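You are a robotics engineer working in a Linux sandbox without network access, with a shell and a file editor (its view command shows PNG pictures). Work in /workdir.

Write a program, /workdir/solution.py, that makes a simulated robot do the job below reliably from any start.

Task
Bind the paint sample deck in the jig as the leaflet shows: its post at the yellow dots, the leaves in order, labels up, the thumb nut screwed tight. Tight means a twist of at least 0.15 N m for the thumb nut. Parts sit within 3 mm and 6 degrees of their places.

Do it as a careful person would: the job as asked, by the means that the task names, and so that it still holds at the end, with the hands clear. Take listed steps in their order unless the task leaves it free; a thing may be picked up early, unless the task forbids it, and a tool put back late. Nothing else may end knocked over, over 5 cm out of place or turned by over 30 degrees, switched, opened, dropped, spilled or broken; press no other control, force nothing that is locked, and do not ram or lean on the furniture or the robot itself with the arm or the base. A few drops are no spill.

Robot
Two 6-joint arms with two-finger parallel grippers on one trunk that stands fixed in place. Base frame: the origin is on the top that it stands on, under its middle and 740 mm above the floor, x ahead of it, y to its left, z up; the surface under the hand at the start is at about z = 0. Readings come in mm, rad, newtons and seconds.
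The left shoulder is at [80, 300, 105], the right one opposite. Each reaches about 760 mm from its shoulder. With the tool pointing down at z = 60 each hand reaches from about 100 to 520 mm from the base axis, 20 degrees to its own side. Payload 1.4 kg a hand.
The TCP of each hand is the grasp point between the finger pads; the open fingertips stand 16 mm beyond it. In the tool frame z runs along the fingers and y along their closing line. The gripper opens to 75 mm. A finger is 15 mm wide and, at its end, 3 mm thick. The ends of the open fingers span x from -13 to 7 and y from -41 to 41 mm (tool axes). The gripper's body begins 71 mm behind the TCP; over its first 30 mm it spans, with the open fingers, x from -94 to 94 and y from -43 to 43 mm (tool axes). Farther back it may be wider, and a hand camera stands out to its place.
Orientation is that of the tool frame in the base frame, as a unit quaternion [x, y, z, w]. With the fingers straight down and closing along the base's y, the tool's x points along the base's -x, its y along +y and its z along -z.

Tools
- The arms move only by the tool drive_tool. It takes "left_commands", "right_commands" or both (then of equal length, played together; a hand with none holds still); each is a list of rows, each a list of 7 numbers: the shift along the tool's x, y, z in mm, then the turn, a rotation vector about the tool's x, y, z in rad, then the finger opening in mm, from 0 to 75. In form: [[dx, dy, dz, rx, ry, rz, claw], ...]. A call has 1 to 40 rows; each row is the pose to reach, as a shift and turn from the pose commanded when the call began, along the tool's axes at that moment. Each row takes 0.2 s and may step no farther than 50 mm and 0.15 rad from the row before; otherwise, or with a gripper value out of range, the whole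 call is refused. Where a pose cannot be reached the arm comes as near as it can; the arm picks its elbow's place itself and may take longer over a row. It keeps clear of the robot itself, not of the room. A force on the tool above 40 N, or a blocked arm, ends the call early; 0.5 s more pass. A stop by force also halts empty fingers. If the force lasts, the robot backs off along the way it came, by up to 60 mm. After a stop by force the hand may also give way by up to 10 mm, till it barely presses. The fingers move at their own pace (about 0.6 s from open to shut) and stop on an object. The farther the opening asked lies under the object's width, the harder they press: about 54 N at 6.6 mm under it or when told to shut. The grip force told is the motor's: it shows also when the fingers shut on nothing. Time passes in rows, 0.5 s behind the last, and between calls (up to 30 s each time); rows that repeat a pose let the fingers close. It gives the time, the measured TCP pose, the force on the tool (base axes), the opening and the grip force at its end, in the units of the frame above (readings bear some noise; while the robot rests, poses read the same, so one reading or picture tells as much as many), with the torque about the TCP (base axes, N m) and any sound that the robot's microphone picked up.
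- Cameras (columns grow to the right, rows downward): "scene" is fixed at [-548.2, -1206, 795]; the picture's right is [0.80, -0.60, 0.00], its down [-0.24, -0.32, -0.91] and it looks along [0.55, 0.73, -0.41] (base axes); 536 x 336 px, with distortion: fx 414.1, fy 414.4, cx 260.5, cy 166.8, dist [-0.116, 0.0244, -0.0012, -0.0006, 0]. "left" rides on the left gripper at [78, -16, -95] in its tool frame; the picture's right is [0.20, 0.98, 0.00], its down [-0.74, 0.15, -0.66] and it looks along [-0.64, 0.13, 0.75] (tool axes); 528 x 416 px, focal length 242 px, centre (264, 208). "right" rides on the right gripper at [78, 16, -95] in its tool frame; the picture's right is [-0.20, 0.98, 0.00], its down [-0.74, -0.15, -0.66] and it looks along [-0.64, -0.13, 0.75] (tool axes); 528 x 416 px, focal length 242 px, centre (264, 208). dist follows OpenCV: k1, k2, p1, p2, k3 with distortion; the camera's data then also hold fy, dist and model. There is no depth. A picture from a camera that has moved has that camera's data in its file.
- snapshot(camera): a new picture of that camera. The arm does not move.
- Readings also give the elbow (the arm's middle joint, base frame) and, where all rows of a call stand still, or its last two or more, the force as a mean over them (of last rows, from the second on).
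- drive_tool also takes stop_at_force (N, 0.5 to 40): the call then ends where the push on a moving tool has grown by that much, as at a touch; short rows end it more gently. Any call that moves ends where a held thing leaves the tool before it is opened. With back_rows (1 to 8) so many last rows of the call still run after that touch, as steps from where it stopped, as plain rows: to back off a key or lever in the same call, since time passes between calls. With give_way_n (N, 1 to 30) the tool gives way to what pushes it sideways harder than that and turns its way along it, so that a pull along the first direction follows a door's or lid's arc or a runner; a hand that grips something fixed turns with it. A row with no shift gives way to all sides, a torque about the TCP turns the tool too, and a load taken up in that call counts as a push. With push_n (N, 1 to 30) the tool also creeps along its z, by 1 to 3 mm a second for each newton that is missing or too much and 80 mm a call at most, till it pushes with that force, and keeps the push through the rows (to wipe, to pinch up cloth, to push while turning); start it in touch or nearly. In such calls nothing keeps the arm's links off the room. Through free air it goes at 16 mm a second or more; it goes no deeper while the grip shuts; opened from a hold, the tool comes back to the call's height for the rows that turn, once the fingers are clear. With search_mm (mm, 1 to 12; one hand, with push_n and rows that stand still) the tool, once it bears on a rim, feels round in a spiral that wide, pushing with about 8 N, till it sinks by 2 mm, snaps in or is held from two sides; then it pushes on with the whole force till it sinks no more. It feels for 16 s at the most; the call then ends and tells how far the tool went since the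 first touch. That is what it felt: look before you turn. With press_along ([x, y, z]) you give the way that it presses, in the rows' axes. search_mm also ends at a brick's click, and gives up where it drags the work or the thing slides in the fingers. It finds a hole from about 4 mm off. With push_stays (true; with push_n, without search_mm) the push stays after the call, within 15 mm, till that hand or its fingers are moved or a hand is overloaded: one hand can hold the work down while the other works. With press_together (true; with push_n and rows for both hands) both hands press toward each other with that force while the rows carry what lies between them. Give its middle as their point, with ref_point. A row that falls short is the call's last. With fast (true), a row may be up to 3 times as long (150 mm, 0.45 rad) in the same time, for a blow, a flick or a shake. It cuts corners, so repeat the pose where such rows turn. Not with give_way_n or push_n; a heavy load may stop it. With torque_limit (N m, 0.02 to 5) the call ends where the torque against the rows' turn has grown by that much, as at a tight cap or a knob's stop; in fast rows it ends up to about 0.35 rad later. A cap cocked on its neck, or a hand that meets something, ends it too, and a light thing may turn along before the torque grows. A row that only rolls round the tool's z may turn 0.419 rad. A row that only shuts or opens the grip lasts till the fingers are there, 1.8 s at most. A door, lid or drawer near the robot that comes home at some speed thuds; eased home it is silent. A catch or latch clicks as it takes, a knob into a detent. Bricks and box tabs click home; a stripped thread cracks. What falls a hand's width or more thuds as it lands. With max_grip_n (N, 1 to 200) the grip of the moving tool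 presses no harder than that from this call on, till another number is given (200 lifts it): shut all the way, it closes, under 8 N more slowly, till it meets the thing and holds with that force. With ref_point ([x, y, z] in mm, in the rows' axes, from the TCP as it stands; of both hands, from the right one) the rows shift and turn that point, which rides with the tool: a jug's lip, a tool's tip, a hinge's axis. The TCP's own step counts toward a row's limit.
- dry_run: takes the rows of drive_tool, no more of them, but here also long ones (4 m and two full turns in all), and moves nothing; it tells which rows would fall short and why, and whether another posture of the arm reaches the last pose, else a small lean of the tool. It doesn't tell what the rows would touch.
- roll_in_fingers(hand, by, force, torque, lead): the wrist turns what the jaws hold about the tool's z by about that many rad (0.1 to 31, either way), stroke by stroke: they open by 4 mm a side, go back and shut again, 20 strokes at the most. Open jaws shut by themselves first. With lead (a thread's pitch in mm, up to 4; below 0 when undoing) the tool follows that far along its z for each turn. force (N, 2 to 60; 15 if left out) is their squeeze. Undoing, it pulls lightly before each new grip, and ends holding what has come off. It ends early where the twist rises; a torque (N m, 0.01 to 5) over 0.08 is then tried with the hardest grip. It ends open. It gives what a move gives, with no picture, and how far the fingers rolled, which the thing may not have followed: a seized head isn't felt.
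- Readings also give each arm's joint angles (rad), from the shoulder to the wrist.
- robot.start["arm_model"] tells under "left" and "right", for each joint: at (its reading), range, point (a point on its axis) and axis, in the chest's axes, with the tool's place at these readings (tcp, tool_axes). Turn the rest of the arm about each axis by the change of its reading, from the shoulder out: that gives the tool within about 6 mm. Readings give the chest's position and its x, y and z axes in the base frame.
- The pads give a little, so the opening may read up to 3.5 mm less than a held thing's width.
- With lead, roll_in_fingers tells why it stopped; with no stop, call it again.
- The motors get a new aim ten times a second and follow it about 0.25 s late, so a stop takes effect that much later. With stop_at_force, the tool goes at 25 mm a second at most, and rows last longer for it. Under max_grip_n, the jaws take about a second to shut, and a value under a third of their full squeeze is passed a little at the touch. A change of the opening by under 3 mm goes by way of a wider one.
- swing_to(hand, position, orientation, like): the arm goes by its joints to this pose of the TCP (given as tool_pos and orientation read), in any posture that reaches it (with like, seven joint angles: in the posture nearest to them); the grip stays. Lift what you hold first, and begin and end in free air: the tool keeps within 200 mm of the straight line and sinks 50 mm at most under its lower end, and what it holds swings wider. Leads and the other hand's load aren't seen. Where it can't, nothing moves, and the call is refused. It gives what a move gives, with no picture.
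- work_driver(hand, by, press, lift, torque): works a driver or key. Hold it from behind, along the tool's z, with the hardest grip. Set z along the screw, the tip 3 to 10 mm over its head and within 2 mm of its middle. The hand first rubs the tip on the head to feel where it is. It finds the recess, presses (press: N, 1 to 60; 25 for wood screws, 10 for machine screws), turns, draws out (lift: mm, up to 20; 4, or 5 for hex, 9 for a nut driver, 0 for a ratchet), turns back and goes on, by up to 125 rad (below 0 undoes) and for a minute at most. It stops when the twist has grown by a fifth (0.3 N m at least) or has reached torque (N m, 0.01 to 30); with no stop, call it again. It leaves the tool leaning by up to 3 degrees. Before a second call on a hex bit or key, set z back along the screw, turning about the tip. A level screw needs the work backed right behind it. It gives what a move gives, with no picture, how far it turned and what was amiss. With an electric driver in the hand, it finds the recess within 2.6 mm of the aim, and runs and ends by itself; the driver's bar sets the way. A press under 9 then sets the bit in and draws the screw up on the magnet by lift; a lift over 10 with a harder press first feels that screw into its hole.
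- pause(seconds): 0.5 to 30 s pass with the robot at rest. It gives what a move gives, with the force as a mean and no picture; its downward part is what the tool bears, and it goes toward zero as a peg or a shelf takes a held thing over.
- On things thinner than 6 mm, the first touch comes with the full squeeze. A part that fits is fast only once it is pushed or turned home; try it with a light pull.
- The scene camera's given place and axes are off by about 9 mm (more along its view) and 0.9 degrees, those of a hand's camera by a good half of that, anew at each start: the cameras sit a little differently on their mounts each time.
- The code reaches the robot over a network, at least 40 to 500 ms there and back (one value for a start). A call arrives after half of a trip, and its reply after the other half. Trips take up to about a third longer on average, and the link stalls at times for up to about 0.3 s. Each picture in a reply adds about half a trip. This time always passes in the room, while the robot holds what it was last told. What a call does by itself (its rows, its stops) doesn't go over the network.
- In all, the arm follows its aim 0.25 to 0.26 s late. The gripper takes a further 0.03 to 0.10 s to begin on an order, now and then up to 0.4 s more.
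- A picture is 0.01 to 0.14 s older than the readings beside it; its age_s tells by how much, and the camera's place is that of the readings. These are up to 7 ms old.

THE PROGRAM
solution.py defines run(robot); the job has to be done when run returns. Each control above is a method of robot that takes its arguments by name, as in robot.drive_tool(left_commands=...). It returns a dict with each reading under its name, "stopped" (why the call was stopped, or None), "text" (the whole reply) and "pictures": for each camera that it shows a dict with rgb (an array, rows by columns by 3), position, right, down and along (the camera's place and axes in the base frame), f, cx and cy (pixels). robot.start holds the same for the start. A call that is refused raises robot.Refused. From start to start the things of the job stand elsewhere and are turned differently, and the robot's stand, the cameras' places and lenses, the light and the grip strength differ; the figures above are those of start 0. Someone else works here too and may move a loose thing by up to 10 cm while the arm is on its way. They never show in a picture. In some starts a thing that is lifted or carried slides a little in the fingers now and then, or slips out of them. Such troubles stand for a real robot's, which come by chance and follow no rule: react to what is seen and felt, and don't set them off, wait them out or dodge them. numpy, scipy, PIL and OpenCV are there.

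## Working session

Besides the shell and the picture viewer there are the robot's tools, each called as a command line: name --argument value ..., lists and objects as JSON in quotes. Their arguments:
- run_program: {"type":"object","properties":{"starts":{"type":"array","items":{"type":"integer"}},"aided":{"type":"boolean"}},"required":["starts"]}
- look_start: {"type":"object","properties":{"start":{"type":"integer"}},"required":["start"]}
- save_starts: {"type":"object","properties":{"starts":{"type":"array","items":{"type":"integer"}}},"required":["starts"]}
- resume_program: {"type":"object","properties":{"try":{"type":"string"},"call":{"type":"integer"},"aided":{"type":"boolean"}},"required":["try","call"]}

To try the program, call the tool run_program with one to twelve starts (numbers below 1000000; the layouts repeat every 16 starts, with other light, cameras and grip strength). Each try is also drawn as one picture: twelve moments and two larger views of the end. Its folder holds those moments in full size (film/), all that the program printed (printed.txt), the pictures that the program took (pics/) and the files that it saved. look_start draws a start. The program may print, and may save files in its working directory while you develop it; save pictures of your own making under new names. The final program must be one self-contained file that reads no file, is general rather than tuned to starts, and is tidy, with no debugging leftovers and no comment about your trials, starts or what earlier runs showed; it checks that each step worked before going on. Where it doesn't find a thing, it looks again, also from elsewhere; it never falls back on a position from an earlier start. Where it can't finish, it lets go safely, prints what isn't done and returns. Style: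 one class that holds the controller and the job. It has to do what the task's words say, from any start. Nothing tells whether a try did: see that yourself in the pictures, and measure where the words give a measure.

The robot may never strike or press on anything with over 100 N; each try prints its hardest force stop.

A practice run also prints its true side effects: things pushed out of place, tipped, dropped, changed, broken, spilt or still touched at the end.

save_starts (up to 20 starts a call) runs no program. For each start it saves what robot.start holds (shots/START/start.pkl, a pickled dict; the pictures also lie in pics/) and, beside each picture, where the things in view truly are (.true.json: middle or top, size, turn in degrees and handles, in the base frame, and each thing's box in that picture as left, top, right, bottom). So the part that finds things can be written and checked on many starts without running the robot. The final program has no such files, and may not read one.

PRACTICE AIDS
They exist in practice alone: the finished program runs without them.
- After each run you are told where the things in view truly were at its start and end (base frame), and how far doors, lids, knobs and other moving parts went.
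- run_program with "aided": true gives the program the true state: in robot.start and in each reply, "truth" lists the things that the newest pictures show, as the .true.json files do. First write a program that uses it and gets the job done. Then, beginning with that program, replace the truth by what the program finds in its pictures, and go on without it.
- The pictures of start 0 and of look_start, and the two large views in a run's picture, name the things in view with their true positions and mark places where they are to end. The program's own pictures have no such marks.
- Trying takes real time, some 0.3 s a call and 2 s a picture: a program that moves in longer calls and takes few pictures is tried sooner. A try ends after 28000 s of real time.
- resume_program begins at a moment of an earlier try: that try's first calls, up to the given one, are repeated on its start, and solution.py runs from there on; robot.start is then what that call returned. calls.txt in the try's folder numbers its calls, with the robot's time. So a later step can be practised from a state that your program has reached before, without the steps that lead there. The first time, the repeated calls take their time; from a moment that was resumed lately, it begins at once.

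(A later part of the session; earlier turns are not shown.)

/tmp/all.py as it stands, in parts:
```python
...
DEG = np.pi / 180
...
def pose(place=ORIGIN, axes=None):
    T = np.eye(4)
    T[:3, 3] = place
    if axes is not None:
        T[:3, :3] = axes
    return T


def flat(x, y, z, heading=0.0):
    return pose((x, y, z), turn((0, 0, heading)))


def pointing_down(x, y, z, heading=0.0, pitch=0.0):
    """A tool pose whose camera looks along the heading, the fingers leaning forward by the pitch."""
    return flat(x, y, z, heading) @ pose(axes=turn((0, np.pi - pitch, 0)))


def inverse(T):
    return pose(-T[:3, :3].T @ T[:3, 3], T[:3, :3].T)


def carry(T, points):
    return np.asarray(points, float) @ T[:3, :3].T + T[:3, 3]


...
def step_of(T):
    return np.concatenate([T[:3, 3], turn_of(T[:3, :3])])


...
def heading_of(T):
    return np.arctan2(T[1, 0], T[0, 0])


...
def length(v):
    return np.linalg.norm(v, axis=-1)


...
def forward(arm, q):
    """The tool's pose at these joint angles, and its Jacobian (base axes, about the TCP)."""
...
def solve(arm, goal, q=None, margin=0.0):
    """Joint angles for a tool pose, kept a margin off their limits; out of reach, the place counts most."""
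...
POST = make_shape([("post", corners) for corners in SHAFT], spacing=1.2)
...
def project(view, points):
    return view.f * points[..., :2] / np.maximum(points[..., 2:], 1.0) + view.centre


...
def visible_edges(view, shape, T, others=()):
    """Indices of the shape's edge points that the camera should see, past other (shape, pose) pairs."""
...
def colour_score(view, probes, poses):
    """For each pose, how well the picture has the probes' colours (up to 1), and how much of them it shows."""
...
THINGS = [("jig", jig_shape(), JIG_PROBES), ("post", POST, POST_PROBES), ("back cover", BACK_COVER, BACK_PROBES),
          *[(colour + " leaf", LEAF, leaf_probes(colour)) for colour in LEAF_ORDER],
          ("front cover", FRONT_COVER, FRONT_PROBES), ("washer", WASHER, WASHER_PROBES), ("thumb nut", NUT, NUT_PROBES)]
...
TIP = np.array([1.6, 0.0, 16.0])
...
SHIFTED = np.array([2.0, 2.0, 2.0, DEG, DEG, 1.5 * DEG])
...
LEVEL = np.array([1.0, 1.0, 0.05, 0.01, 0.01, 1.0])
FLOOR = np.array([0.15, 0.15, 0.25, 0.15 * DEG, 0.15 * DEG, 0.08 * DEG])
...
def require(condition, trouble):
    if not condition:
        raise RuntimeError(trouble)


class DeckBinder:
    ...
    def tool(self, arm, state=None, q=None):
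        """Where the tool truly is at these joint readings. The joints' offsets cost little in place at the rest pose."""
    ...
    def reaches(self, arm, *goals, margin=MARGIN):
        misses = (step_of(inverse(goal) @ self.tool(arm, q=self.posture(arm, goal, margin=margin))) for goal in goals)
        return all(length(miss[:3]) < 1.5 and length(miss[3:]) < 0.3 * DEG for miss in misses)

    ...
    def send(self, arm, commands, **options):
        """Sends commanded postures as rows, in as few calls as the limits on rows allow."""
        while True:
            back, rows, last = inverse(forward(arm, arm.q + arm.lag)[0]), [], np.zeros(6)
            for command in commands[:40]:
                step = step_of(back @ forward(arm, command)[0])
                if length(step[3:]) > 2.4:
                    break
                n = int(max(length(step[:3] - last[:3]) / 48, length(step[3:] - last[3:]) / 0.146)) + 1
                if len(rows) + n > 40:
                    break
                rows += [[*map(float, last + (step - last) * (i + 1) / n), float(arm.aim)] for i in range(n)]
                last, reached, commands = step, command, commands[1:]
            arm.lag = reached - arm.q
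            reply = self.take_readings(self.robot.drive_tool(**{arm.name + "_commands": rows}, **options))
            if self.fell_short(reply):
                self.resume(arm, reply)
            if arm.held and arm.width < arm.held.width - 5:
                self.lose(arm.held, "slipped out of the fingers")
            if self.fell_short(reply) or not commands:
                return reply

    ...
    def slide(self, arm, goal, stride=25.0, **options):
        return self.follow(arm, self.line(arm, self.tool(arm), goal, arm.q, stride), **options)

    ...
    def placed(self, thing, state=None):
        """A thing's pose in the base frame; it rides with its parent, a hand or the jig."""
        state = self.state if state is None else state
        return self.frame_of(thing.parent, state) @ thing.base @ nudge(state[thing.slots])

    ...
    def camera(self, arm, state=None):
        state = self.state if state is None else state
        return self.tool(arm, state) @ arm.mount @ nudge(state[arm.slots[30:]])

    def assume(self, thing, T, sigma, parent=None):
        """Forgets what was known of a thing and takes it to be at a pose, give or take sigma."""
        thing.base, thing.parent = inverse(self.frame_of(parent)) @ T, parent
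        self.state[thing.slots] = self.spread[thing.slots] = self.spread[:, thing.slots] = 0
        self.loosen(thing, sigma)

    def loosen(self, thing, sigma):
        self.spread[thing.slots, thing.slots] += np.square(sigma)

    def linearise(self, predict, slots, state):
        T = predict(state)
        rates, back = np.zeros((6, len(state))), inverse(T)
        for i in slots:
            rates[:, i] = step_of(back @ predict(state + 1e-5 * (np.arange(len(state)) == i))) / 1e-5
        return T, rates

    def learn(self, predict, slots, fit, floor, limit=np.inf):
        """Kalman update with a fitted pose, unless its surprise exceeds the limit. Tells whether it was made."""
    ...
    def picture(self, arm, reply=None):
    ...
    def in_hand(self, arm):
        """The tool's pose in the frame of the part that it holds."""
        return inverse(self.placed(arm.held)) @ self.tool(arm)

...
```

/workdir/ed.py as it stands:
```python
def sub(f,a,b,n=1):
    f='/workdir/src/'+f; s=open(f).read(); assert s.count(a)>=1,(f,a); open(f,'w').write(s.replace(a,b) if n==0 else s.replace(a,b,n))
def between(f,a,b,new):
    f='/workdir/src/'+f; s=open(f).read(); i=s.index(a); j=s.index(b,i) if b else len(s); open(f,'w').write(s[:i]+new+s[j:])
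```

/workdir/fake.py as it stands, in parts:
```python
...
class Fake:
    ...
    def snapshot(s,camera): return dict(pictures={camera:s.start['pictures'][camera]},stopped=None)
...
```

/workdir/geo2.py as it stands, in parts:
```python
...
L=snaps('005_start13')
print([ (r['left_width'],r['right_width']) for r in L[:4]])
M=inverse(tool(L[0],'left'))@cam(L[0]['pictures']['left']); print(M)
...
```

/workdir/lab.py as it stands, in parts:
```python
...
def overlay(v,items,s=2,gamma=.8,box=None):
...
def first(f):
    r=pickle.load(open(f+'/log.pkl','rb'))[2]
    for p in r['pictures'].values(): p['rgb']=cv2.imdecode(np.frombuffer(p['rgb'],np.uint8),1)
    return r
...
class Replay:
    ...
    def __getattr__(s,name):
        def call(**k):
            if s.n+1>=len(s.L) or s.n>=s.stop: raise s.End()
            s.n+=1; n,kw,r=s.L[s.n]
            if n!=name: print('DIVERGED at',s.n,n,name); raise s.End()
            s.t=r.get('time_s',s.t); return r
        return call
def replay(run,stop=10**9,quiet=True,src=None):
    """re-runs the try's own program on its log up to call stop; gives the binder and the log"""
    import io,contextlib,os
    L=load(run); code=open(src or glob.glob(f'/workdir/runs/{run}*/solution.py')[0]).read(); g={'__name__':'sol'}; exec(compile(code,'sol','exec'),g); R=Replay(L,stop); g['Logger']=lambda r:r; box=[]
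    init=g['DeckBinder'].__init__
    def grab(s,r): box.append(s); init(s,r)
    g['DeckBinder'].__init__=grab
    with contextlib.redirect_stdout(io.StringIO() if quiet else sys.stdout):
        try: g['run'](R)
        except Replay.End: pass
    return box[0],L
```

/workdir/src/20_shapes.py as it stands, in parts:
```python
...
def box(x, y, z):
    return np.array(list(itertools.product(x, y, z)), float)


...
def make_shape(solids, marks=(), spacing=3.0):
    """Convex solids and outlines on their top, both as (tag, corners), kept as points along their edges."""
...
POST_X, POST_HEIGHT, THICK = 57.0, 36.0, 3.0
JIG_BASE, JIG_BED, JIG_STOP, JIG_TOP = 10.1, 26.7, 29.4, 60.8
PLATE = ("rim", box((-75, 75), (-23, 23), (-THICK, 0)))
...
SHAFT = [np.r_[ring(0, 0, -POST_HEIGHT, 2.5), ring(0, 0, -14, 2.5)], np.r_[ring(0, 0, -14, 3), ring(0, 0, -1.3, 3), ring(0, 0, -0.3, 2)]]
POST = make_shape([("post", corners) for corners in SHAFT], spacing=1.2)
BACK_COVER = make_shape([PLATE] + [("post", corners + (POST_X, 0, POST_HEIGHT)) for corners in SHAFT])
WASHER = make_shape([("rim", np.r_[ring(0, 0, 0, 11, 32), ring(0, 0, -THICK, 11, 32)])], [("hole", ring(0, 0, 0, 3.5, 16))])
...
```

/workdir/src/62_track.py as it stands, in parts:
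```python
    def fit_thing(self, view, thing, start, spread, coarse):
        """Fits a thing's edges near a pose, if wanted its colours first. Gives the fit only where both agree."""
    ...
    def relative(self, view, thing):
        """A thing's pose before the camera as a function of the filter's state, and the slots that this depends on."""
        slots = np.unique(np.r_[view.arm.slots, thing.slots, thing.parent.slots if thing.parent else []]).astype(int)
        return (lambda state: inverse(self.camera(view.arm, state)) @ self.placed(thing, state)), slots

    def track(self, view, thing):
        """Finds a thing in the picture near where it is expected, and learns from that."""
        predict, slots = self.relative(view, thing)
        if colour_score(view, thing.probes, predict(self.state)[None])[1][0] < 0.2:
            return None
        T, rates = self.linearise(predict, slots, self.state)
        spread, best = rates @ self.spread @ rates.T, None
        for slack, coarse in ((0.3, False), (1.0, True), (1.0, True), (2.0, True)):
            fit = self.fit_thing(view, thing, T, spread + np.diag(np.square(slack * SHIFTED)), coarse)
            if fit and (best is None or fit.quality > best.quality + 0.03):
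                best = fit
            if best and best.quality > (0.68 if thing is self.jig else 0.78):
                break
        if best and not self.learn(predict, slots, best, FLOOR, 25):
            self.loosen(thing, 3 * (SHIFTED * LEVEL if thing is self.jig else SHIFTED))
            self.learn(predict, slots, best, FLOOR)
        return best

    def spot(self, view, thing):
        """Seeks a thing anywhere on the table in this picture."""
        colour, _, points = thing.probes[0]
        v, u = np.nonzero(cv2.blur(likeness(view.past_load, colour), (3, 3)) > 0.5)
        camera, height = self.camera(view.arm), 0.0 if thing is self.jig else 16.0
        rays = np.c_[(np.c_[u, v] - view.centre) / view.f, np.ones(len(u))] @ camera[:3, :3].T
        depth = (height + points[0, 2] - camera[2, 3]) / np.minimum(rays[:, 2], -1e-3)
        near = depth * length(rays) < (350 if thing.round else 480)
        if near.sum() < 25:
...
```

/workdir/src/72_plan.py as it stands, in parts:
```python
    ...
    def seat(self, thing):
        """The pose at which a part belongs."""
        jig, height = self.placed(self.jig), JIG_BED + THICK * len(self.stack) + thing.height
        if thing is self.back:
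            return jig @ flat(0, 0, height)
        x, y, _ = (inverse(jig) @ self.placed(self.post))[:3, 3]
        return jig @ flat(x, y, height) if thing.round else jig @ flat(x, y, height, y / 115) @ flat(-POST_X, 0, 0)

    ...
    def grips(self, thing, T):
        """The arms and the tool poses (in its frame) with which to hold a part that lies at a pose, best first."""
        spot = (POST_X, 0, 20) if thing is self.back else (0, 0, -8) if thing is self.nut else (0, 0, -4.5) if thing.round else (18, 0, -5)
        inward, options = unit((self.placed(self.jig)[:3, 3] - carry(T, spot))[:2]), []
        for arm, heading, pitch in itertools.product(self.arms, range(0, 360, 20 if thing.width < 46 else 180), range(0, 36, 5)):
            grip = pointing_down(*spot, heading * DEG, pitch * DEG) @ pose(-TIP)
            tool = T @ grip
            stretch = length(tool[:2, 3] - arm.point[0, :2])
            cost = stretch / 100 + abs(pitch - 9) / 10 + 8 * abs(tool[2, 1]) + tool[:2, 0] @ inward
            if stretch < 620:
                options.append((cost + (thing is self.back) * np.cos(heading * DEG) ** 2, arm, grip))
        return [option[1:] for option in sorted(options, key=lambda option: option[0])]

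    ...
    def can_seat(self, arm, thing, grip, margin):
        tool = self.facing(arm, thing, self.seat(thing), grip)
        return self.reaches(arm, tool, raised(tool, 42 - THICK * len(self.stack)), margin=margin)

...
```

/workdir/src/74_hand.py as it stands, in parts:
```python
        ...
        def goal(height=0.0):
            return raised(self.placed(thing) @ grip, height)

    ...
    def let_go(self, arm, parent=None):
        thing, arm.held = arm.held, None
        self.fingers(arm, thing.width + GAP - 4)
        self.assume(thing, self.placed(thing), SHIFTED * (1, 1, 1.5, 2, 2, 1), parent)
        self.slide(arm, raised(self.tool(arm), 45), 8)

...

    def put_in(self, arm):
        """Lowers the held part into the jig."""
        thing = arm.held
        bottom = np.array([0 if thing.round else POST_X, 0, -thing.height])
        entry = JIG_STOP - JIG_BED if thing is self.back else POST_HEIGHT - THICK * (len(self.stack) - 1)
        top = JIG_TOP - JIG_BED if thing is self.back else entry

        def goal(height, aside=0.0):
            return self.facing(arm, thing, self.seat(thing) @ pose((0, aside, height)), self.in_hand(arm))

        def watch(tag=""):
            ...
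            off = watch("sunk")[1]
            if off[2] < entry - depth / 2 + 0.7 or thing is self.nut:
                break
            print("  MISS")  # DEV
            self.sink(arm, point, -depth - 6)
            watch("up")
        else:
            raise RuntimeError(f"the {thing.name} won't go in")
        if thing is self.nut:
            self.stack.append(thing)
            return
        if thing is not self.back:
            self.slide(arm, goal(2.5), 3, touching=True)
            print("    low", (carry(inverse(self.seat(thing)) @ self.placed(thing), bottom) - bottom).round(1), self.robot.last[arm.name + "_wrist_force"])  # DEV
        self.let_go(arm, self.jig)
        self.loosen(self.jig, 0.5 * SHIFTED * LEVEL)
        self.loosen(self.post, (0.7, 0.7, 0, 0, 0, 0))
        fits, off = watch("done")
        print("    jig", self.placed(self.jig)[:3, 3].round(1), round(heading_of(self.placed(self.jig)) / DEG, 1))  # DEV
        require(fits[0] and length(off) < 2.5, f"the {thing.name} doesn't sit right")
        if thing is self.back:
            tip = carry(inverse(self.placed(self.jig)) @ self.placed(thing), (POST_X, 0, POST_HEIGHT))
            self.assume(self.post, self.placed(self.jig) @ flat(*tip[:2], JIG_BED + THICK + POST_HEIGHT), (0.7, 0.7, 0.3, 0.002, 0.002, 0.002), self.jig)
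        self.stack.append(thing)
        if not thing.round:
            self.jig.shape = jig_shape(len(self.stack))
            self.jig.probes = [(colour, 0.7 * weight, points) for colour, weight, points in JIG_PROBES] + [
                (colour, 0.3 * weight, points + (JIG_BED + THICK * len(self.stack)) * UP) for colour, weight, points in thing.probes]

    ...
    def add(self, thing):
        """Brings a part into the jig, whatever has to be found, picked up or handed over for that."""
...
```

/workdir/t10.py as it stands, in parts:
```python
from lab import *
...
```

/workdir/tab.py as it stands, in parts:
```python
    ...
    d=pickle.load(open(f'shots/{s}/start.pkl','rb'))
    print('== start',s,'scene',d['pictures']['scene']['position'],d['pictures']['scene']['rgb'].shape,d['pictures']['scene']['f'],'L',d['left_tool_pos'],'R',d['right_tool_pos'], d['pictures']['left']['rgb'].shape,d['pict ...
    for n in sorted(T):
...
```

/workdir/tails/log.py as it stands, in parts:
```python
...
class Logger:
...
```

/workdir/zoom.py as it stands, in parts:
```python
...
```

View /workdir/v/a.png

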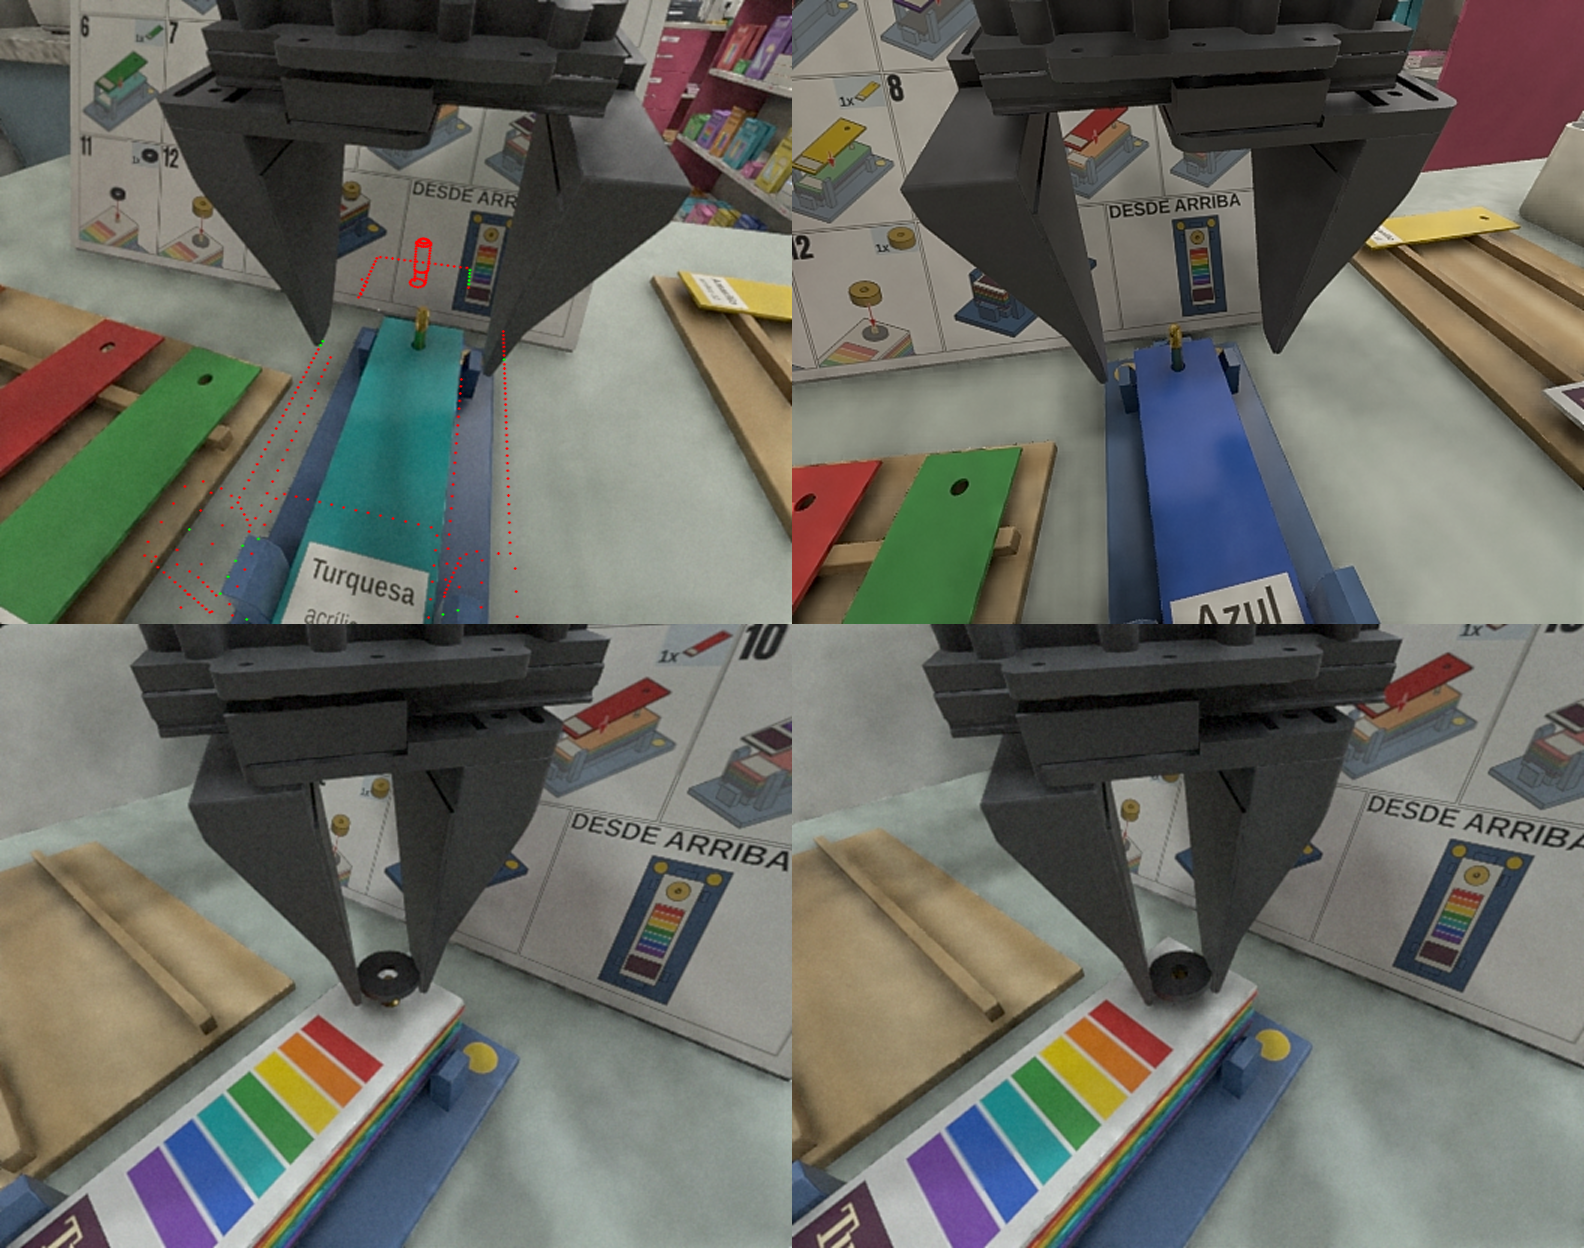

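```bash
cd /workdir && python3 - <<'E'
s=open('lab.py').read()
s=s.replace("s.t=r.get('time_s',s.t); return r","s.t=r.get('time_s',s.t); s.last=r; return r")
open('lab.py','w').write(s)
E
cat > t11.py <<'E'
from lab import *
b,L=replay('015_start5',389)
for t in (b.jig,b.post,b.washer): print(t.name,b.placed(t)[:3,3],heading_of(b.placed(t))/DEG)
a=b.arms[1]; print(b.tool(a)[:3,3],b.in_hand(a)[:3,3],carry(b.in_hand(a),TIP))
for i in range(378,390):
    n,k,r=L[i]
    if n=='drive_tool': print(i,r['right_tool_pos'],r['right_wrist_force'],r['right_width'])
E
python3 t11.py; python3 t10.py 015_start5 329 331 387 389
```

```text
jig [281.09  50.4   -0.12] -0.4718763285983401
post [330.29  44.26  65.26] -0.7299116399836995
washer [330.85  44.67  77.89] 31.738071846442253
[329.54  43.23  87.46] [-1.62 -0.28  9.63] [-0.95 -0.14 -6.43]
378 [332.6, 43.7, 90.6] [-0.6, -1.0, -0.5] 20.5
379 [332.2, 42.0, 84.8] [-0.9, -0.4, -0.3] 20.5
380 [332.1, 42.2, 84.5] [-2.4, -2.8, -0.9] 20.5
381 [333.3, 42.5, 84.6] [3.8, 5.2, 2.5] 20.5
382 [332.5, 42.7, 84.1] [0.6, -0.1, -0.7] 20.5
383 [333.2, 42.0, 83.1] [-2.4, -2.1, -0.3] 20.5
384 [332.2, 41.6, 82.4] [3.7, 4.7, 1.8] 20.5
386 [332.1, 41.8, 76.6] [-3.6, -4.5, 1.7] 20.5
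388 [332.5, 41.1, 88.5] [1.8, 2.6, 0.3] 20.5
329 washer 41 0.8 [array([0.44, 0.44], dtype=float32), array([0.08, 0.17], dtype=float32)] [-0.    0.11 -0.08 -0.08  0.02 -0.  ]
329 jig 115 0.9 [array([-0.03,  0.18], dtype=float32), array([0.11, 0.11], dtype=float32), array([0.07, 0.07], dtype=float32), array([0.02, 0.02], dtype=float32), array([0.02, 0.02], dtype=float32), array([0.02, 0.02], dtype=float32), array([0.02, 0.02], dtype=float32), array([0.02, 0.02], dtype=float32), array([0.02, 0.02], dtype=float32), array([0.02, 0.02], dtype=float32), array([0.05, 0.06], dtype=float32), array([0.01, 0.01], dtype=float32)] [-0.16 -0.02 -0.4  -0.06  0.   -0.13]
329 post 10 0.4 [array([0.25, 0.25], dtype=float32)] [ 0.11 -0.08 -0.   -0.01 -0.02 -0.  ]
331 washer 41 0.76 [array([0.43, 0.45], dtype=float32), array([0.01, 0.17], dtype=float32)] [-0.37 -0.13  0.36  0.15  0.   -0.  ]
331 jig 114 0.86 [array([-0.01,  0.17], dtype=float32), array([0.12, 0.12], dtype=float32), array([0.07, 0.07], dtype=float32), array([0.02, 0.02], dtype=float32), array([0.02, 0.02], dtype=float32), array([0.02, 0.02], dtype=float32), array([0.02, 0.02], dtype=float32), array([0.02, 0.02], dtype=float32), array([0.02, 0.02], dtype=float32), array([0.02, 0.02], dtype=float32), array([0.04, 0.07], dtype=float32), array([0.01, 0.01], dtype=float32)] [ 0.58  0.41 -0.59  0.11 -0.12 -0.18]
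387 washer 42 0.86 [array([0.44, 0.44], dtype=float32), array([0.  , 0.17], dtype=float32)] [-0.27 -0.04  0.25  0.09  0.    0.  ]
387 jig 117 0.83 [array([-0.03,  0.18], dtype=float32), array([0.11, 0.12], dtype=float32), array([0.07, 0.07], dtype=float32), array([0.02, 0.02], dtype=float32), array([0.02, 0.02], dtype=float32), array([0.02, 0.02], dtype=float32), array([0.02, 0.02], dtype=float32), array([0.02, 0.02], dtype=float32), array([0.02, 0.02], dtype=float32), array([0.02, 0.02], dtype=float32), array([0.05, 0.06], dtype=float32), array([0.01, 0.01], dtype=float32)] [-0.26 -0.13 -0.23  0.17  0.06 -0.05]
389 washer 41 0.76 [array([0.44, 0.45], dtype=float32), array([0.1 , 0.17], dtype=float32)] [ 0.26 -0.15 -0.11  0.12 -0.03  0.  ]
389 jig 121 0.84 [array([-0.05,  0.18], dtype=float32), array([0.12, 0.12], dtype=float32), array([0.07, 0.07], dtype=float32), array([0.02, 0.02], dtype=float32), array([0.02, 0.02], dtype=float32), array([0.02, 0.02], dtype=float32), array([0.02, 0.02], dtype=float32), array([0.02, 0.02], dtype=float32), array([0.02, 0.02], dtype=float32), array([0.02, 0.02], dtype=float32), array([0.06, 0.06], dtype=float32), array([0.01, 0.01], dtype=float32)] [ 0.42  0.42  0.14  0.1  -0.01 -0.02]
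389 post 31 0.55 [array([0.5, 0.5], dtype=float32)] [ 0.94 -0.74  0.27 -0.04  0.   -0.  ]
```

View /workdir/v/a.png

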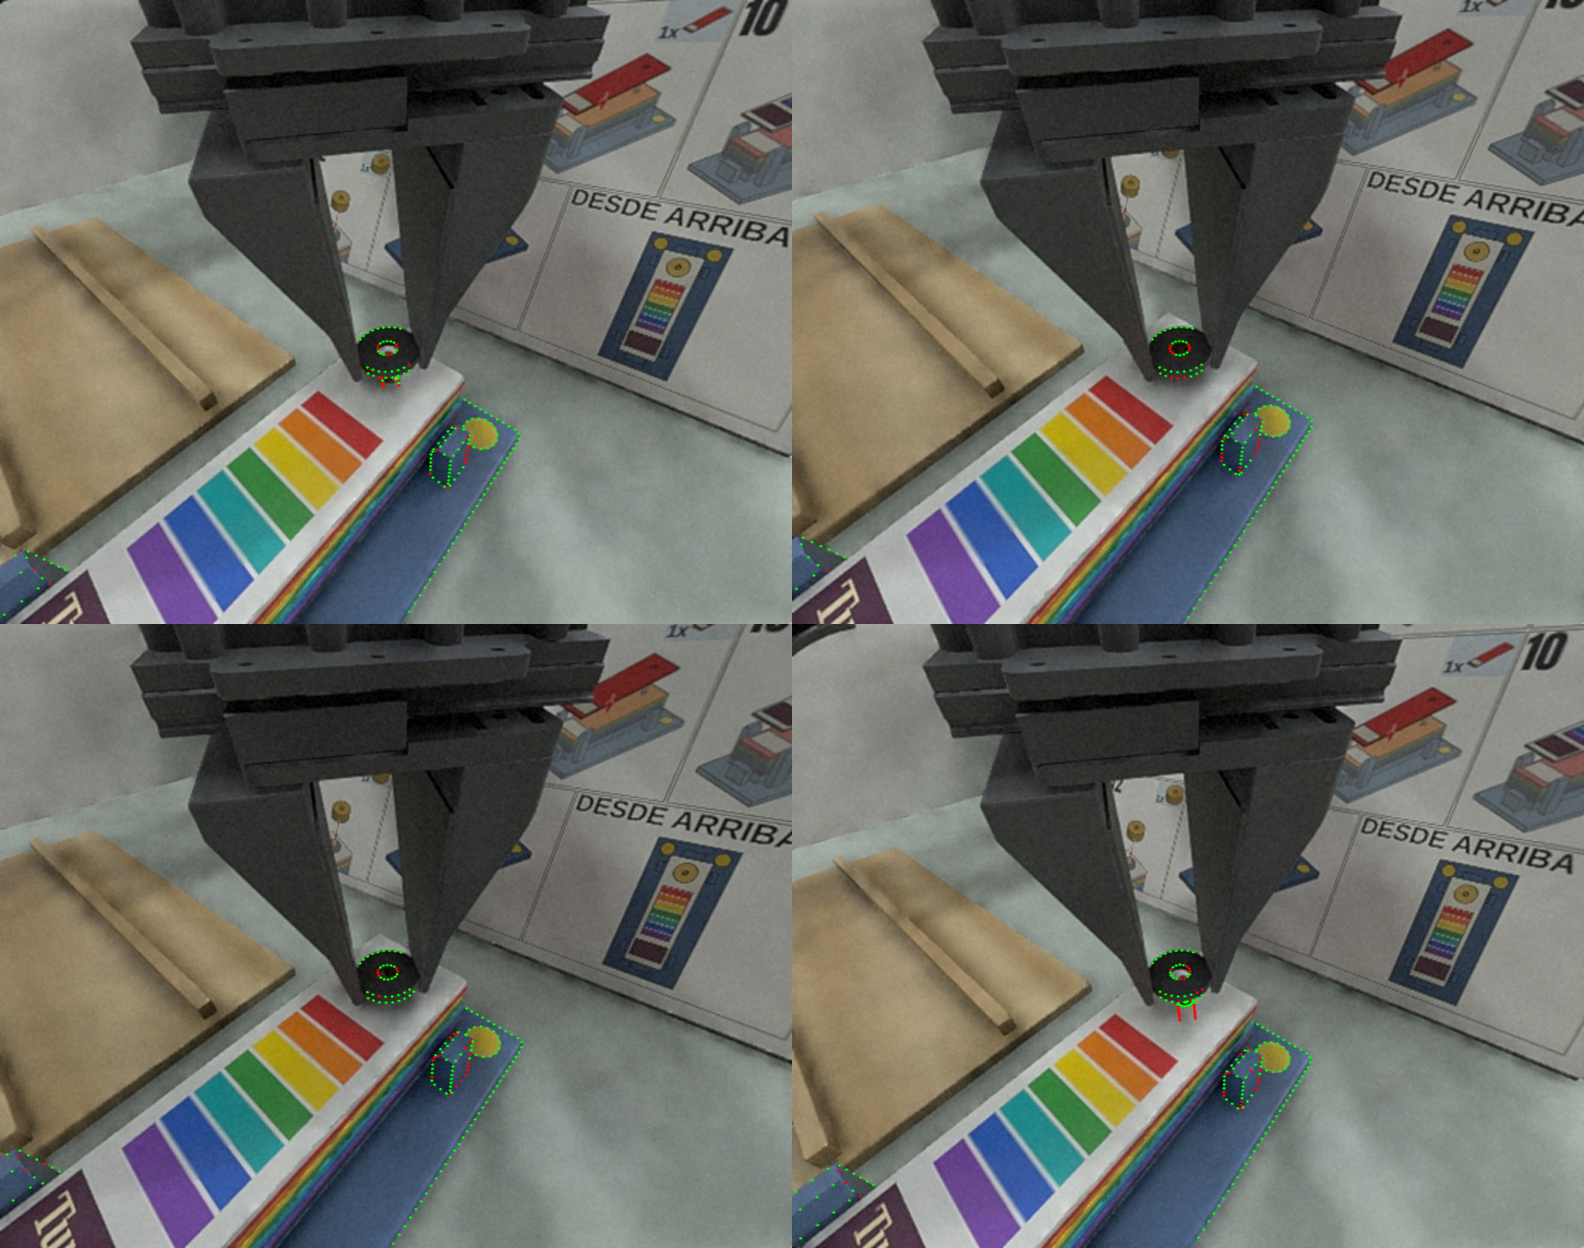

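```bash
cd /workdir && grep -n "aside\|over\|done" runs/015_start5/printed.txt | sed -n 24,34p | cut -c1-110; cat > t12.py <<'E'
from lab import *
# zoomed post: raw | believed before | after
run=sys.argv[1]; rows=[]
for c in map(int,sys.argv[2:]):
    row=[]
    for stop in (c-1,c):
        b,L=replay(run,stop)
        n,k,r=L[c]; arm=b.arms[k['camera']=='right']
        if stop==c-1: cam=b.camera(arm); v=b.picture(arm,r); T=inverse(cam)@b.placed(b.post); u=v.size-1-project(v,carry(T,(0,0,-10))); bx=(u[0]-20,u[1]-24,u[0]+20,u[1]+24); row.append(overlay(v,[],6,.7,bx))
        else: T=inverse(b.camera(arm))@b.placed(b.post)
        im=overlay(v,[(POST,T,SimpleNamespace(index=(i:=visible_edges(v,POST,T,[(b.jig.shape,inverse(b.camera(arm))@b.placed(b.jig))])),good=np.ones(len(i))))],6,.7,bx); row.append(im)
        print(c,(inverse(b.placed(b.jig))@b.placed(b.post))[:3,3])
    rows.append(np.vstack([cv2.resize(i,(240,288)) for i in row]))
cv2.imwrite('v/a.png',np.hstack(rows))
E
python3 t12.py 015_start5 47 129 236 262 275 277
```

```text
91:    227 over 123/73/66 77/96/100 - [-0.7  0.6  9.3] [ 0.2  0.1 -0.3]
96:    236 done 148/90/89 171/83/58 76/77/100 [ -0.8  -0.6 -17.6] [ 0.5  0.4 -0.3]
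98:front cover call 236 t 396 cpu 18
101:    250 aside 111/85/86 22/63/96 76/73/100 [  0.3 -61.9  22.7] [-0.5  0.  -0.5]
102:    252 over 111/87/85 49/100/100 - [-0.8 -1.  10.9] [-0.1  0.1  0.1]
107:    262 done 127/98/95 146/90/50 59/66/100 [ -0.7  -0.1 -14.1] [-0.   0.4 -0.4]
113:    276 aside 41/80/79 111/85/99 64/67/100 [-0.7 -0.1 25.3] [ 0.2 -0.5 32.2]
114:    278 over 41/85/85 112/81/98 - [-1.5 -1.2  7.9] [-0.   0.2 32.1]
135:    324 aside 41/82/85 116/85/98 62/58/100 [ 1.7  1.5 25. ] [ 0.4 -0.4 31.9]
136:    326 over 41/85/94 115/88/98 64/57/100 [ 1.8  1.3 11.7] [ 0.2 -0.1 32. ]
153:    349 aside 41/85/92 122/86/99 - [ 2.  -0.1 23.6] [ 0.7 -0.3 32. ]
47 [57.39  0.37 65.51]
47 [57.48  0.36 65.53]
129 [57.47 -0.45 65.42]
129 [56.68 -0.25 65.4 ]
236 [56.22  0.37 65.24]
236 [56.21  0.47 65.23]
262 [56.26  0.34 65.21]
262 [56.11  0.53 65.2 ]Traceback (most recent call last):
  File "/workdir/t12.py", line 8, in <module>
    n,k,r=L[c]; arm=b.arms[k['camera']=='right']
                           ~^^^^^^^^^^
KeyError: 'camera'
```

```bash
cd /workdir && python3 t12.py 015_start5 47 129 236 262 276 324
```

```text
47 [57.39  0.37 65.51]
47 [57.48  0.36 65.53]
129 [57.47 -0.45 65.42]
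129 [56.68 -0.25 65.4 ]
236 [56.22  0.37 65.24]
236 [56.21  0.47 65.23]
262 [56.26  0.34 65.21]
262 [56.11  0.53 65.2 ]
276 [56.11  0.54 65.2 ]
276 [56.46  0.26 65.09]
324 [53.12 -2.7  63.18]
324 [52.35 -3.39 64.31]
```

View /workdir/v/a.png

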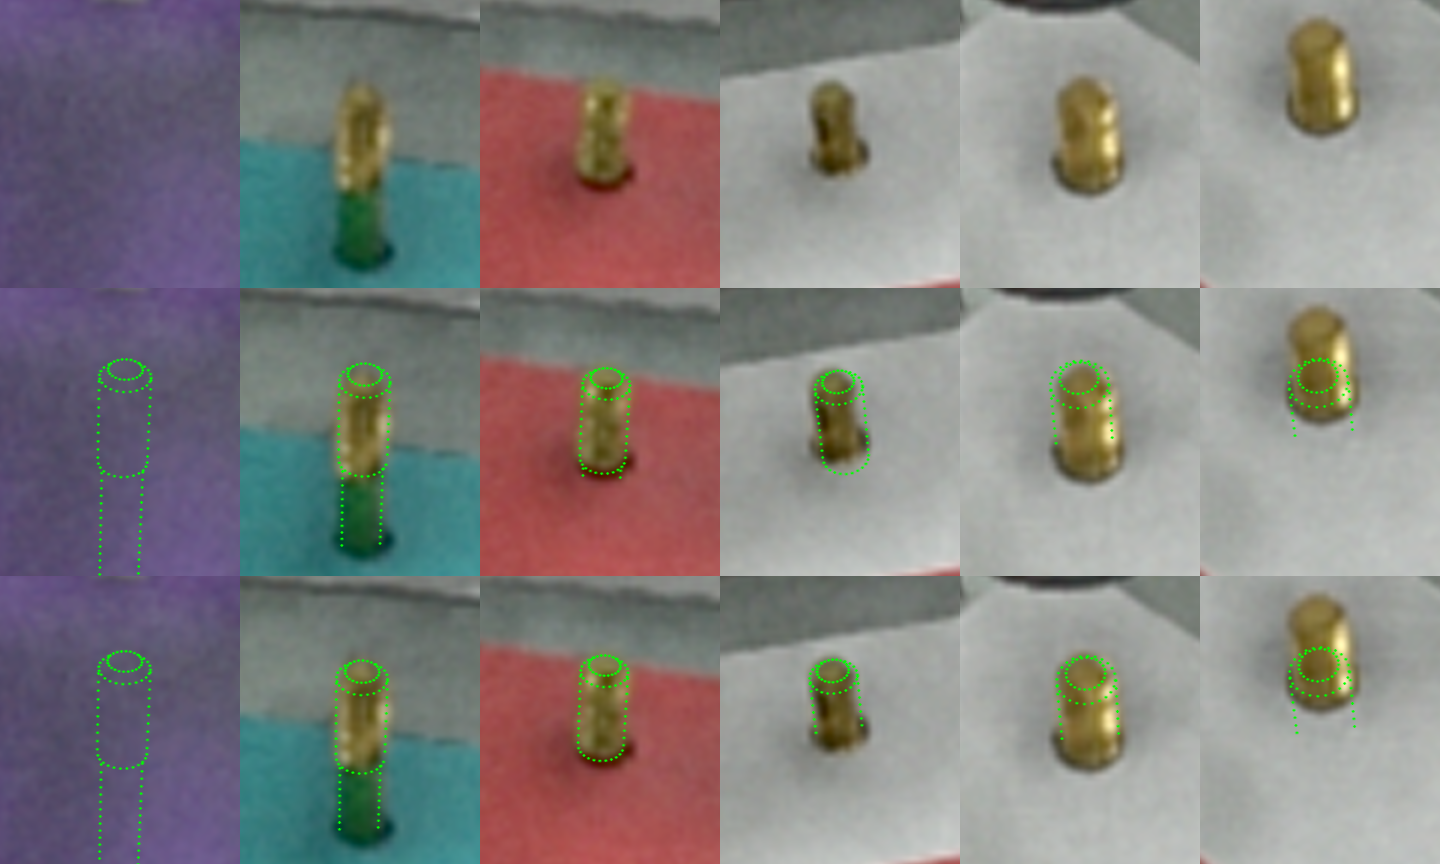

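```bash
cd /workdir && cat > t13.py <<'E'
from lab import *
b=DeckBinder(SimpleNamespace(start=first('runs/015_start5')))
for a in b.arms: print((a.low/DEG).round(),(a.high/DEG).round())
for x,y in ((387,50),(337,50),(408,26),(387,-30),(450,50),(387,130)):
  for a in b.arms:
    for pitch in (0,10):
      s=''
      for h in range(-180,180,15):
        T=pointing_down(x,y,62,h*DEG,pitch*DEG)@pose(-TIP); q=solve(a,T); m=step_of(inverse(T)@forward(a,q)[0])
        mg=min((q-a.low).min(),(a.high-q).min())/DEG
        s+=' %3s'%(('%d'%mg) if length(m[:3])<1 and length(m[3:])<.01 else '.')
      print(x,y,a.name[0],'%2d'%pitch,s)
print(' '*11,''.join(' %3d'%h for h in range(-180,180,15)))
E
python3 t13.py
```

```text
[-148.  -88.    2.  -88.    2. -118.] [173. 118. 175.  88. 178. 118.]
[-148.  -88.    2.  -88.    2. -118.] [173. 118. 175.  88. 178. 118.]
387 50 l  0    .   .  11  14  13  11   9   7   6   5   5   6   7   9  11  13  14  11   .   .   .   .   .   .
387 50 l 10    .   .   6  12  14  17  19  21  22  23  23  22  21  19  17  14  12   7   .   .   .   .   .   .
387 50 r  0    .   .   .   .   .   .   .   0   2   .   .   .   .   .   .   .   .   .   .   .   .   .   1   4
387 50 r 10    .   .   .   .   .   .   .   .   .   .   0   1   3   5   6   6   6   5   4   2   0   .   .   .
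337 50 l  0    .   1  16  18  17  16  15  14  13  13  13  13  14  15  16  18  19   7   .   .   .   .   .   .
337 50 l 10    .   .  11  17  19  22  24  26  27  27  27  26  25  23  20  18  15   2   .   .   .   .   .   .
337 50 r  0    .   .   .   .   .   .   .   .  11   8   6   3   0   .   .   .   .   .   .   0   3   6   9  10
337 50 r 10    .   .   .   .   .   .   .   .   3   6   8  11  13  15  16  17  17  16  15  13  11   8   5   3
408 26 l  0    .   .  11   9   7   4   1   .   .   .   .   .   .   1   4   7   9  10   .   .   .   .   .   .
408 26 l 10    .   .   4   6   9  12  14  16  17  17  17  17  15  14  11   9   6   4   .   .   .   .   .   .
408 26 r  0    .   .   .   .   .   .   .   4   2   .   .   .   .   .   .   .   .   .   .   .   .   0   3   1
408 26 r 10    .   .   .   .   .   .   .   .   .   0   1   3   5   6   7   7   7   6   4   2   0   .   .   .
387 -30 l  0    .   3   6   3   0   .   .   .   .   .   .   .   .   .   0   3   6   2   .   .   .   .   .   .
387 -30 l 10    .   .   0   2   5   7   9  11  12  12  12  11   9   7   5   2   0   .   .   .   .   .   .   .
387 -30 r  0    .   .   .   .   .   .   .   9  13  11   9   7   5   3   2   2   3   4   6   8  10  12  13   .
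387 -30 r 10    .   .   .   .   .   .   .   4   9  12  15  17  19  20  21  21  20  19  17  15  13  10   8   .
450 50 l  0    .   .   5   6   2   0   .   .   .   .   .   .   .   .   .   0   4   7   0   .   .   .   .   .
450 50 l 10    .   .   .   0   3   6   8  10  11  12  12  12  11   9   7   5   2   0   .   .   .   .   .   .
450 50 r  0    .   .   .   .   .   .   .   .   .   .   .   .   .   .   .   .   .   .   .   .   .   .   .   .
450 50 r 10    .   .   .   .   .   .   .   .   .   .   .   .   .   .   .   .   .   .   .   .   .   .   .   .
387 130 l  0    .   .   1  17  18  17  16  15  14  14  13  14  14  15  16  17  18  19   7   .   .   .   .   .
387 130 l 10    .   .   .  12  17  20  22  24  26  27  28  27  27  25  23  21  18  16   2   .   .   .   .   .
387 130 r  0    .   .   .   .   .   .   .   .   .   .   .   .   .   .   .   .   .   .   .   .   .   .   .   .
387 130 r 10    .   .   .   .   .   .   .   .   .   .   .   .   .   .   .   .   .   .   .   .   .   .   .   .
             -180 -165 -150 -135 -120 -105 -90 -75 -60 -45 -30 -15   0  15  30  45  60  75  90 105 120 135 150 165
```

```bash
cd /workdir && python3 - <<'E'
from ed import *
sub('20_shapes.py','''POST = make_shape([("post", corners) for corners in SHAFT], spacing=1.2)
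BACK_COVER = make_shape([PLATE] + [("post", corners''','''POST = make_shape([("rounded", corners) for corners in SHAFT], spacing=1.2)
BACK_COVER = make_shape([PLATE] + [("rounded", corners''')
between('62_track.py','    def track(','    def spot(','''    def track(self, view, thing):
        """Finds a thing in the picture near where it is expected, and learns from that."""
        predict, slots = self.relative(view, thing)
        if colour_score(view, thing.probes, predict(self.state)[None])[1][0] < 0.2:
            return None
        T, rates = self.linearise(predict, slots, self.state)
        spread, best = rates @ self.spread @ rates.T, None
        for slack, coarse in ((0.3, False), (1.0, True), (1.0, True), (2.0, True))[:1 if thing is self.post else 4]:
            fit = self.fit_thing(view, thing, T, spread + np.diag(np.square(slack * SHIFTED)), coarse)
            if fit and (best is None or fit.quality > best.quality + 0.03):
                best = fit
            if best and best.quality > 0.75:
                break
        if thing is self.post:
            return best if best and best.quality > 0.7 and self.learn(predict, slots, best, FLOOR, 16) else None
        if best and not self.learn(predict, slots, best, FLOOR, 25):
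            self.loosen(thing, 3 * (SHIFTED * LEVEL if thing is self.jig else SHIFTED))
            self.learn(predict, slots, best, FLOOR)
        return best

''')
sub('72_plan.py','''        inward, options =''','''        if thing.parent is self.jig and thing is not self.back:
            spot = (*spot[:2], -2)
        inward, options =''')
sub('72_plan.py','''        return self.reaches(arm, tool, raised''','''        return (thing is not self.nut or tool[2, 2] < -np.cos(4 * DEG)) and self.reaches(arm, tool, raised''')
between('74_hand.py','''        if thing is self.nut:
            self.stack.append''','''        self.stack.append(thing)
        if not''','''        if thing is self.nut:
            raise SystemExit
        if thing is not self.back:
            self.slide(arm, goal(1), 3, touching=True)
            print("    low", (carry(inverse(self.seat(thing)) @ self.placed(thing), bottom) - bottom).round(1), self.robot.last[arm.name + "_wrist_force"])  # DEV
        self.let_go(arm, self.jig)
        self.loosen(self.jig, 0.5 * SHIFTED * LEVEL)
        if thing is not self.back:
            self.expect_post(self.placed(self.post)[:3, 3])
        fits, off = watch("done")
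        print("    jig", self.placed(self.jig)[:3, 3].round(1), round(heading_of(self.placed(self.jig)) / DEG, 1), self.post.base is not None and (inverse(self.placed(self.jig)) @ self.placed(self.post))[:3, 3])  # DEV
        require(fits[0] and length(off / (2.5, 2.5, 4.5)) < 1, f"the {thing.name} doesn't sit right")
        if thing is self.back:
            self.expect_post(carry(self.placed(thing), (POST_X, 0, POST_HEIGHT)))
''')
sub('74_hand.py','''    def put_in(''','''    def expect_post(self, tip):
        """Takes the post's tip to be near a place, within the play that the jig leaves to the back cover."""
        x, y, _ = np.clip(carry(inverse(self.placed(self.jig)), tip) - (POST_X, 0, 0), -1, 1)
        self.assume(self.post, self.placed(self.jig) @ flat(POST_X + x, y, JIG_BED + THICK + POST_HEIGHT), (0.6, 0.6, 0.2, 0, 0, 0), self.jig)

    def put_in(''')
E
cat >> tails/log.py <<'E'
import builtins as _bi, base64 as _b64
_dev=open('dev.txt','w')
def print(*a,**k): _bi.print(*a,file=_dev,flush=True)
def say(*a): print(*a); _bi.print(*a)
def restore(R,blob):
    b=DeckBinder.__new__(DeckBinder); b.__dict__.update(_pk.loads(_b64.b64decode(blob))); b.robot=R
    for t,(n,shape,probes) in zip(b.things,THINGS):
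        if t is not b.jig: t.shape,t.probes=shape,probes
    return b
E
cat > mkresume.py <<'E'
from lab import *
import base64
b,L=replay(sys.argv[1],int(sys.argv[2]))
d=dict(b.__dict__); d.pop('robot')
for a in b.arms: a.view=None
for t in b.things[1:]: t.shape=t.probes=None
print([t.name for t in b.stack],[a.held and a.held.name for a in b.arms])
open('tails/blob.py','w').write('BLOB=%r\n'%base64.b64encode(pickle.dumps(d)))
E
python3 - <<'E'
s=open('/workdir/lab.py').read()
s=s.replace("""g={'__name__':'sol'}; exec(compile(code,'sol','exec'),g);""","""g={'__name__':'sol'}; exec(compile(code.replace("open('dev.txt','w')","__import__('sys').stdout" if not quiet else "open('/dev/null','w')"),'sol','exec'),g);""")
s=s.replace("""    g['DeckBinder'].__init__=grab
""","""    g['DeckBinder'].__init__=grab
    if 'restore' in g:
        rs=g['restore']
        def grab2(*a): box.append(rs(*a)); return box[-1]
        g['restore']=grab2
""")
s=s.replace("except Replay.End: pass","except (Replay.End,SystemExit): pass")
open('/workdir/lab.py','w').write(s)
E
python3 mkresume.py 015_start5 262
cat > tails/n1.py <<'E'
def run(robot):
    R=Logger(robot); b=restore(R,BLOB)
    try:
        for thing in b.parts[len(b.stack):]:
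            print(thing.name,'call',R.n,'t',round(R.t),'cpu',round(_time.process_time()))
            b.add(thing)
    except SystemExit:
        arm=next(a for a in b.arms if a.held)
        for i in range(3):
            r=R.roll_in_fingers(hand=arm.name,by=6.0 if i==0 else 31,force=15,lead=1.0,torque=0.25); say(r['text'].split('left_tool_pos')[0][:600], r['time_s'], r[arm.name+'_tool_pos'], r[arm.name+'_wrist_torque'])
            R.snapshot(camera=arm.name)
    except Exception: say(_tb.format_exc()[-600:])
E
python3 build.py tails/log.py tails/blob.py tails/n1.py
```

```text
['back cover', 'purple leaf', 'blue leaf', 'teal leaf', 'green leaf', 'yellow leaf', 'orange leaf', 'red leaf', 'front cover'] [None, None]
1178 lines
```

resume_program --try "015_start5" --call 262

```text
start 5: the program ran to its end; ended at 606 s after 100 calls; force stops 0; side effects: swatch washer is still touched; picture: runs/016_start5/film.png
truly, at the start (base frame, mm): binding jig middle [280.0, 50.0, 31.0], turned -90.0 degrees; back cover middle [403.0, -213.0, 38.0], turned 180.0 degrees; purple sample leaf middle [253.0, 301.0, 20.0], turned -89.0 degrees; blue sample leaf middle [335.0, -213.0, 20.0], turned 180.0 degrees; teal sample leaf middle [251.0, 437.0, 20.0], turned -89.0 degrees; green sample leaf middle [254.0, 165.0, 20.0], turned -89.0 degrees; yellow sample leaf middle [471.0, -213.0, 20.0], turned 180.0 degrees; orange sample leaf middle [252.0, 369.0, 20.0], turned -89.0 degrees; red sample leaf middle [254.0, 233.0, 20.0], turned -89.0 degrees; front cover middle [267.0, -213.0, 20.0], turned 180.0 degrees; cover board middle [335.0, -213.0, 12.0], turned 180.0 degrees; blue printed t-shirt middle [365.0, -437.0, 37.0], its own corners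 (two of the hem, then the upper outer ends) [[285.0, -445.0, 6.0], [358.0, -429.0, 5.0], [411.0, -537.0, 5.0], [309.0, -367.0, 5.0]], the middle of its top edge [457.0, -461.0, 6.0], 20% lying open; shirt tub middle [370.0, -450.0, 45.0], turned -90.0 degrees; leaf board middle [253.0, 301.0, 9.0], turned -89.0 degrees; sample deck leaflet middle [524.0, 123.0, 133.0], turned -86.0 degrees; yellow gift box lid middle [420.0, 420.0, -188.0], turned to -0.0 degrees (shut 90.0, open 0.0)
truly, at the end (base frame, mm): binding jig middle [280.0, 50.0, 31.0], turned -90.0 degrees; back cover middle [280.0, 50.0, 46.0], turned -90.0 degrees; purple sample leaf middle [280.0, 50.0, 31.0], turned -89.0 degrees; blue sample leaf middle [280.0, 50.0, 34.0], turned -89.0 degrees; teal sample leaf middle [280.0, 50.0, 37.0], turned -90.0 degrees; green sample leaf middle [279.0, 51.0, 40.0], turned -89.0 degrees; yellow sample leaf middle [279.0, 51.0, 43.0], turned -89.0 degrees; orange sample leaf middle [279.0, 51.0, 46.0], turned -89.0 degrees; red sample leaf middle [279.0, 50.0, 49.0], turned -90.0 degrees; front cover middle [279.0, 50.0, 52.0], turned -90.0 degrees; black washer middle [334.0, 48.0, 77.0], turned 161.0 degrees; leaf board middle [253.0, 301.0, 9.0], turned -89.0 degrees; sample deck leaflet middle [524.0, 123.0, 133.0], turned -86.0 degrees; cover board middle [334.0, -213.0, 12.0], turned -180.0 degrees; yellow gift box middle [233.0, 420.0, -188.0], turned -90.0 degrees; yellow gift box back wall middle [329.0, 420.0, -188.0], turned to -0.0 degrees (shut 90.0, open 0.0)
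truly, parts that move: yellow gift box lid turns from 90 (shut) to 0 (open) degrees: -0 at the start, -0 to -0 on the way, -0 at the end; yellow gift box back wall turns from 90 (shut) to 0 (open) degrees: -0 at the start, -0 to -0 on the way, -0 at the end; yellow gift box front wall turns from 90 (shut) to 0 (open) degrees: -0 at the start, -0 to -0 on the way, -0 at the end; yellow gift box left side turns from 90 (shut) to 0 (open) degrees: 0 at the start, 0 to 0 on the way, 0 at the end; yellow gift box left back ear turns from 90 (shut) to 0 (open) degrees: 0 at the start, 0 to 0 on the way, 0 at the end
", line 1126, in add
    self.put_in(arm)
    ~~~~~~~~~~~^^^^^
  File "solution.py", line 1092, in put_in
    raise RuntimeError(f"the {thing.name} won't go in")
RuntimeError: the washer won't go in

During handling of the above exception, another exception occurred:

Traceback (most recent call last):
  File "solution.py", line 1172, in run
    b.add(thing)
    ~~~~~^^^^^^^
  File "solution.py", line 1132, in add
    require(troubles < 3, trouble)
    ~~~~~~~^^^^^^^^^^^^^^^^^^^^^^^
  File "solution.py", line 457, in require
    raise RuntimeError(trouble)
RuntimeError: the washer won't go in
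```

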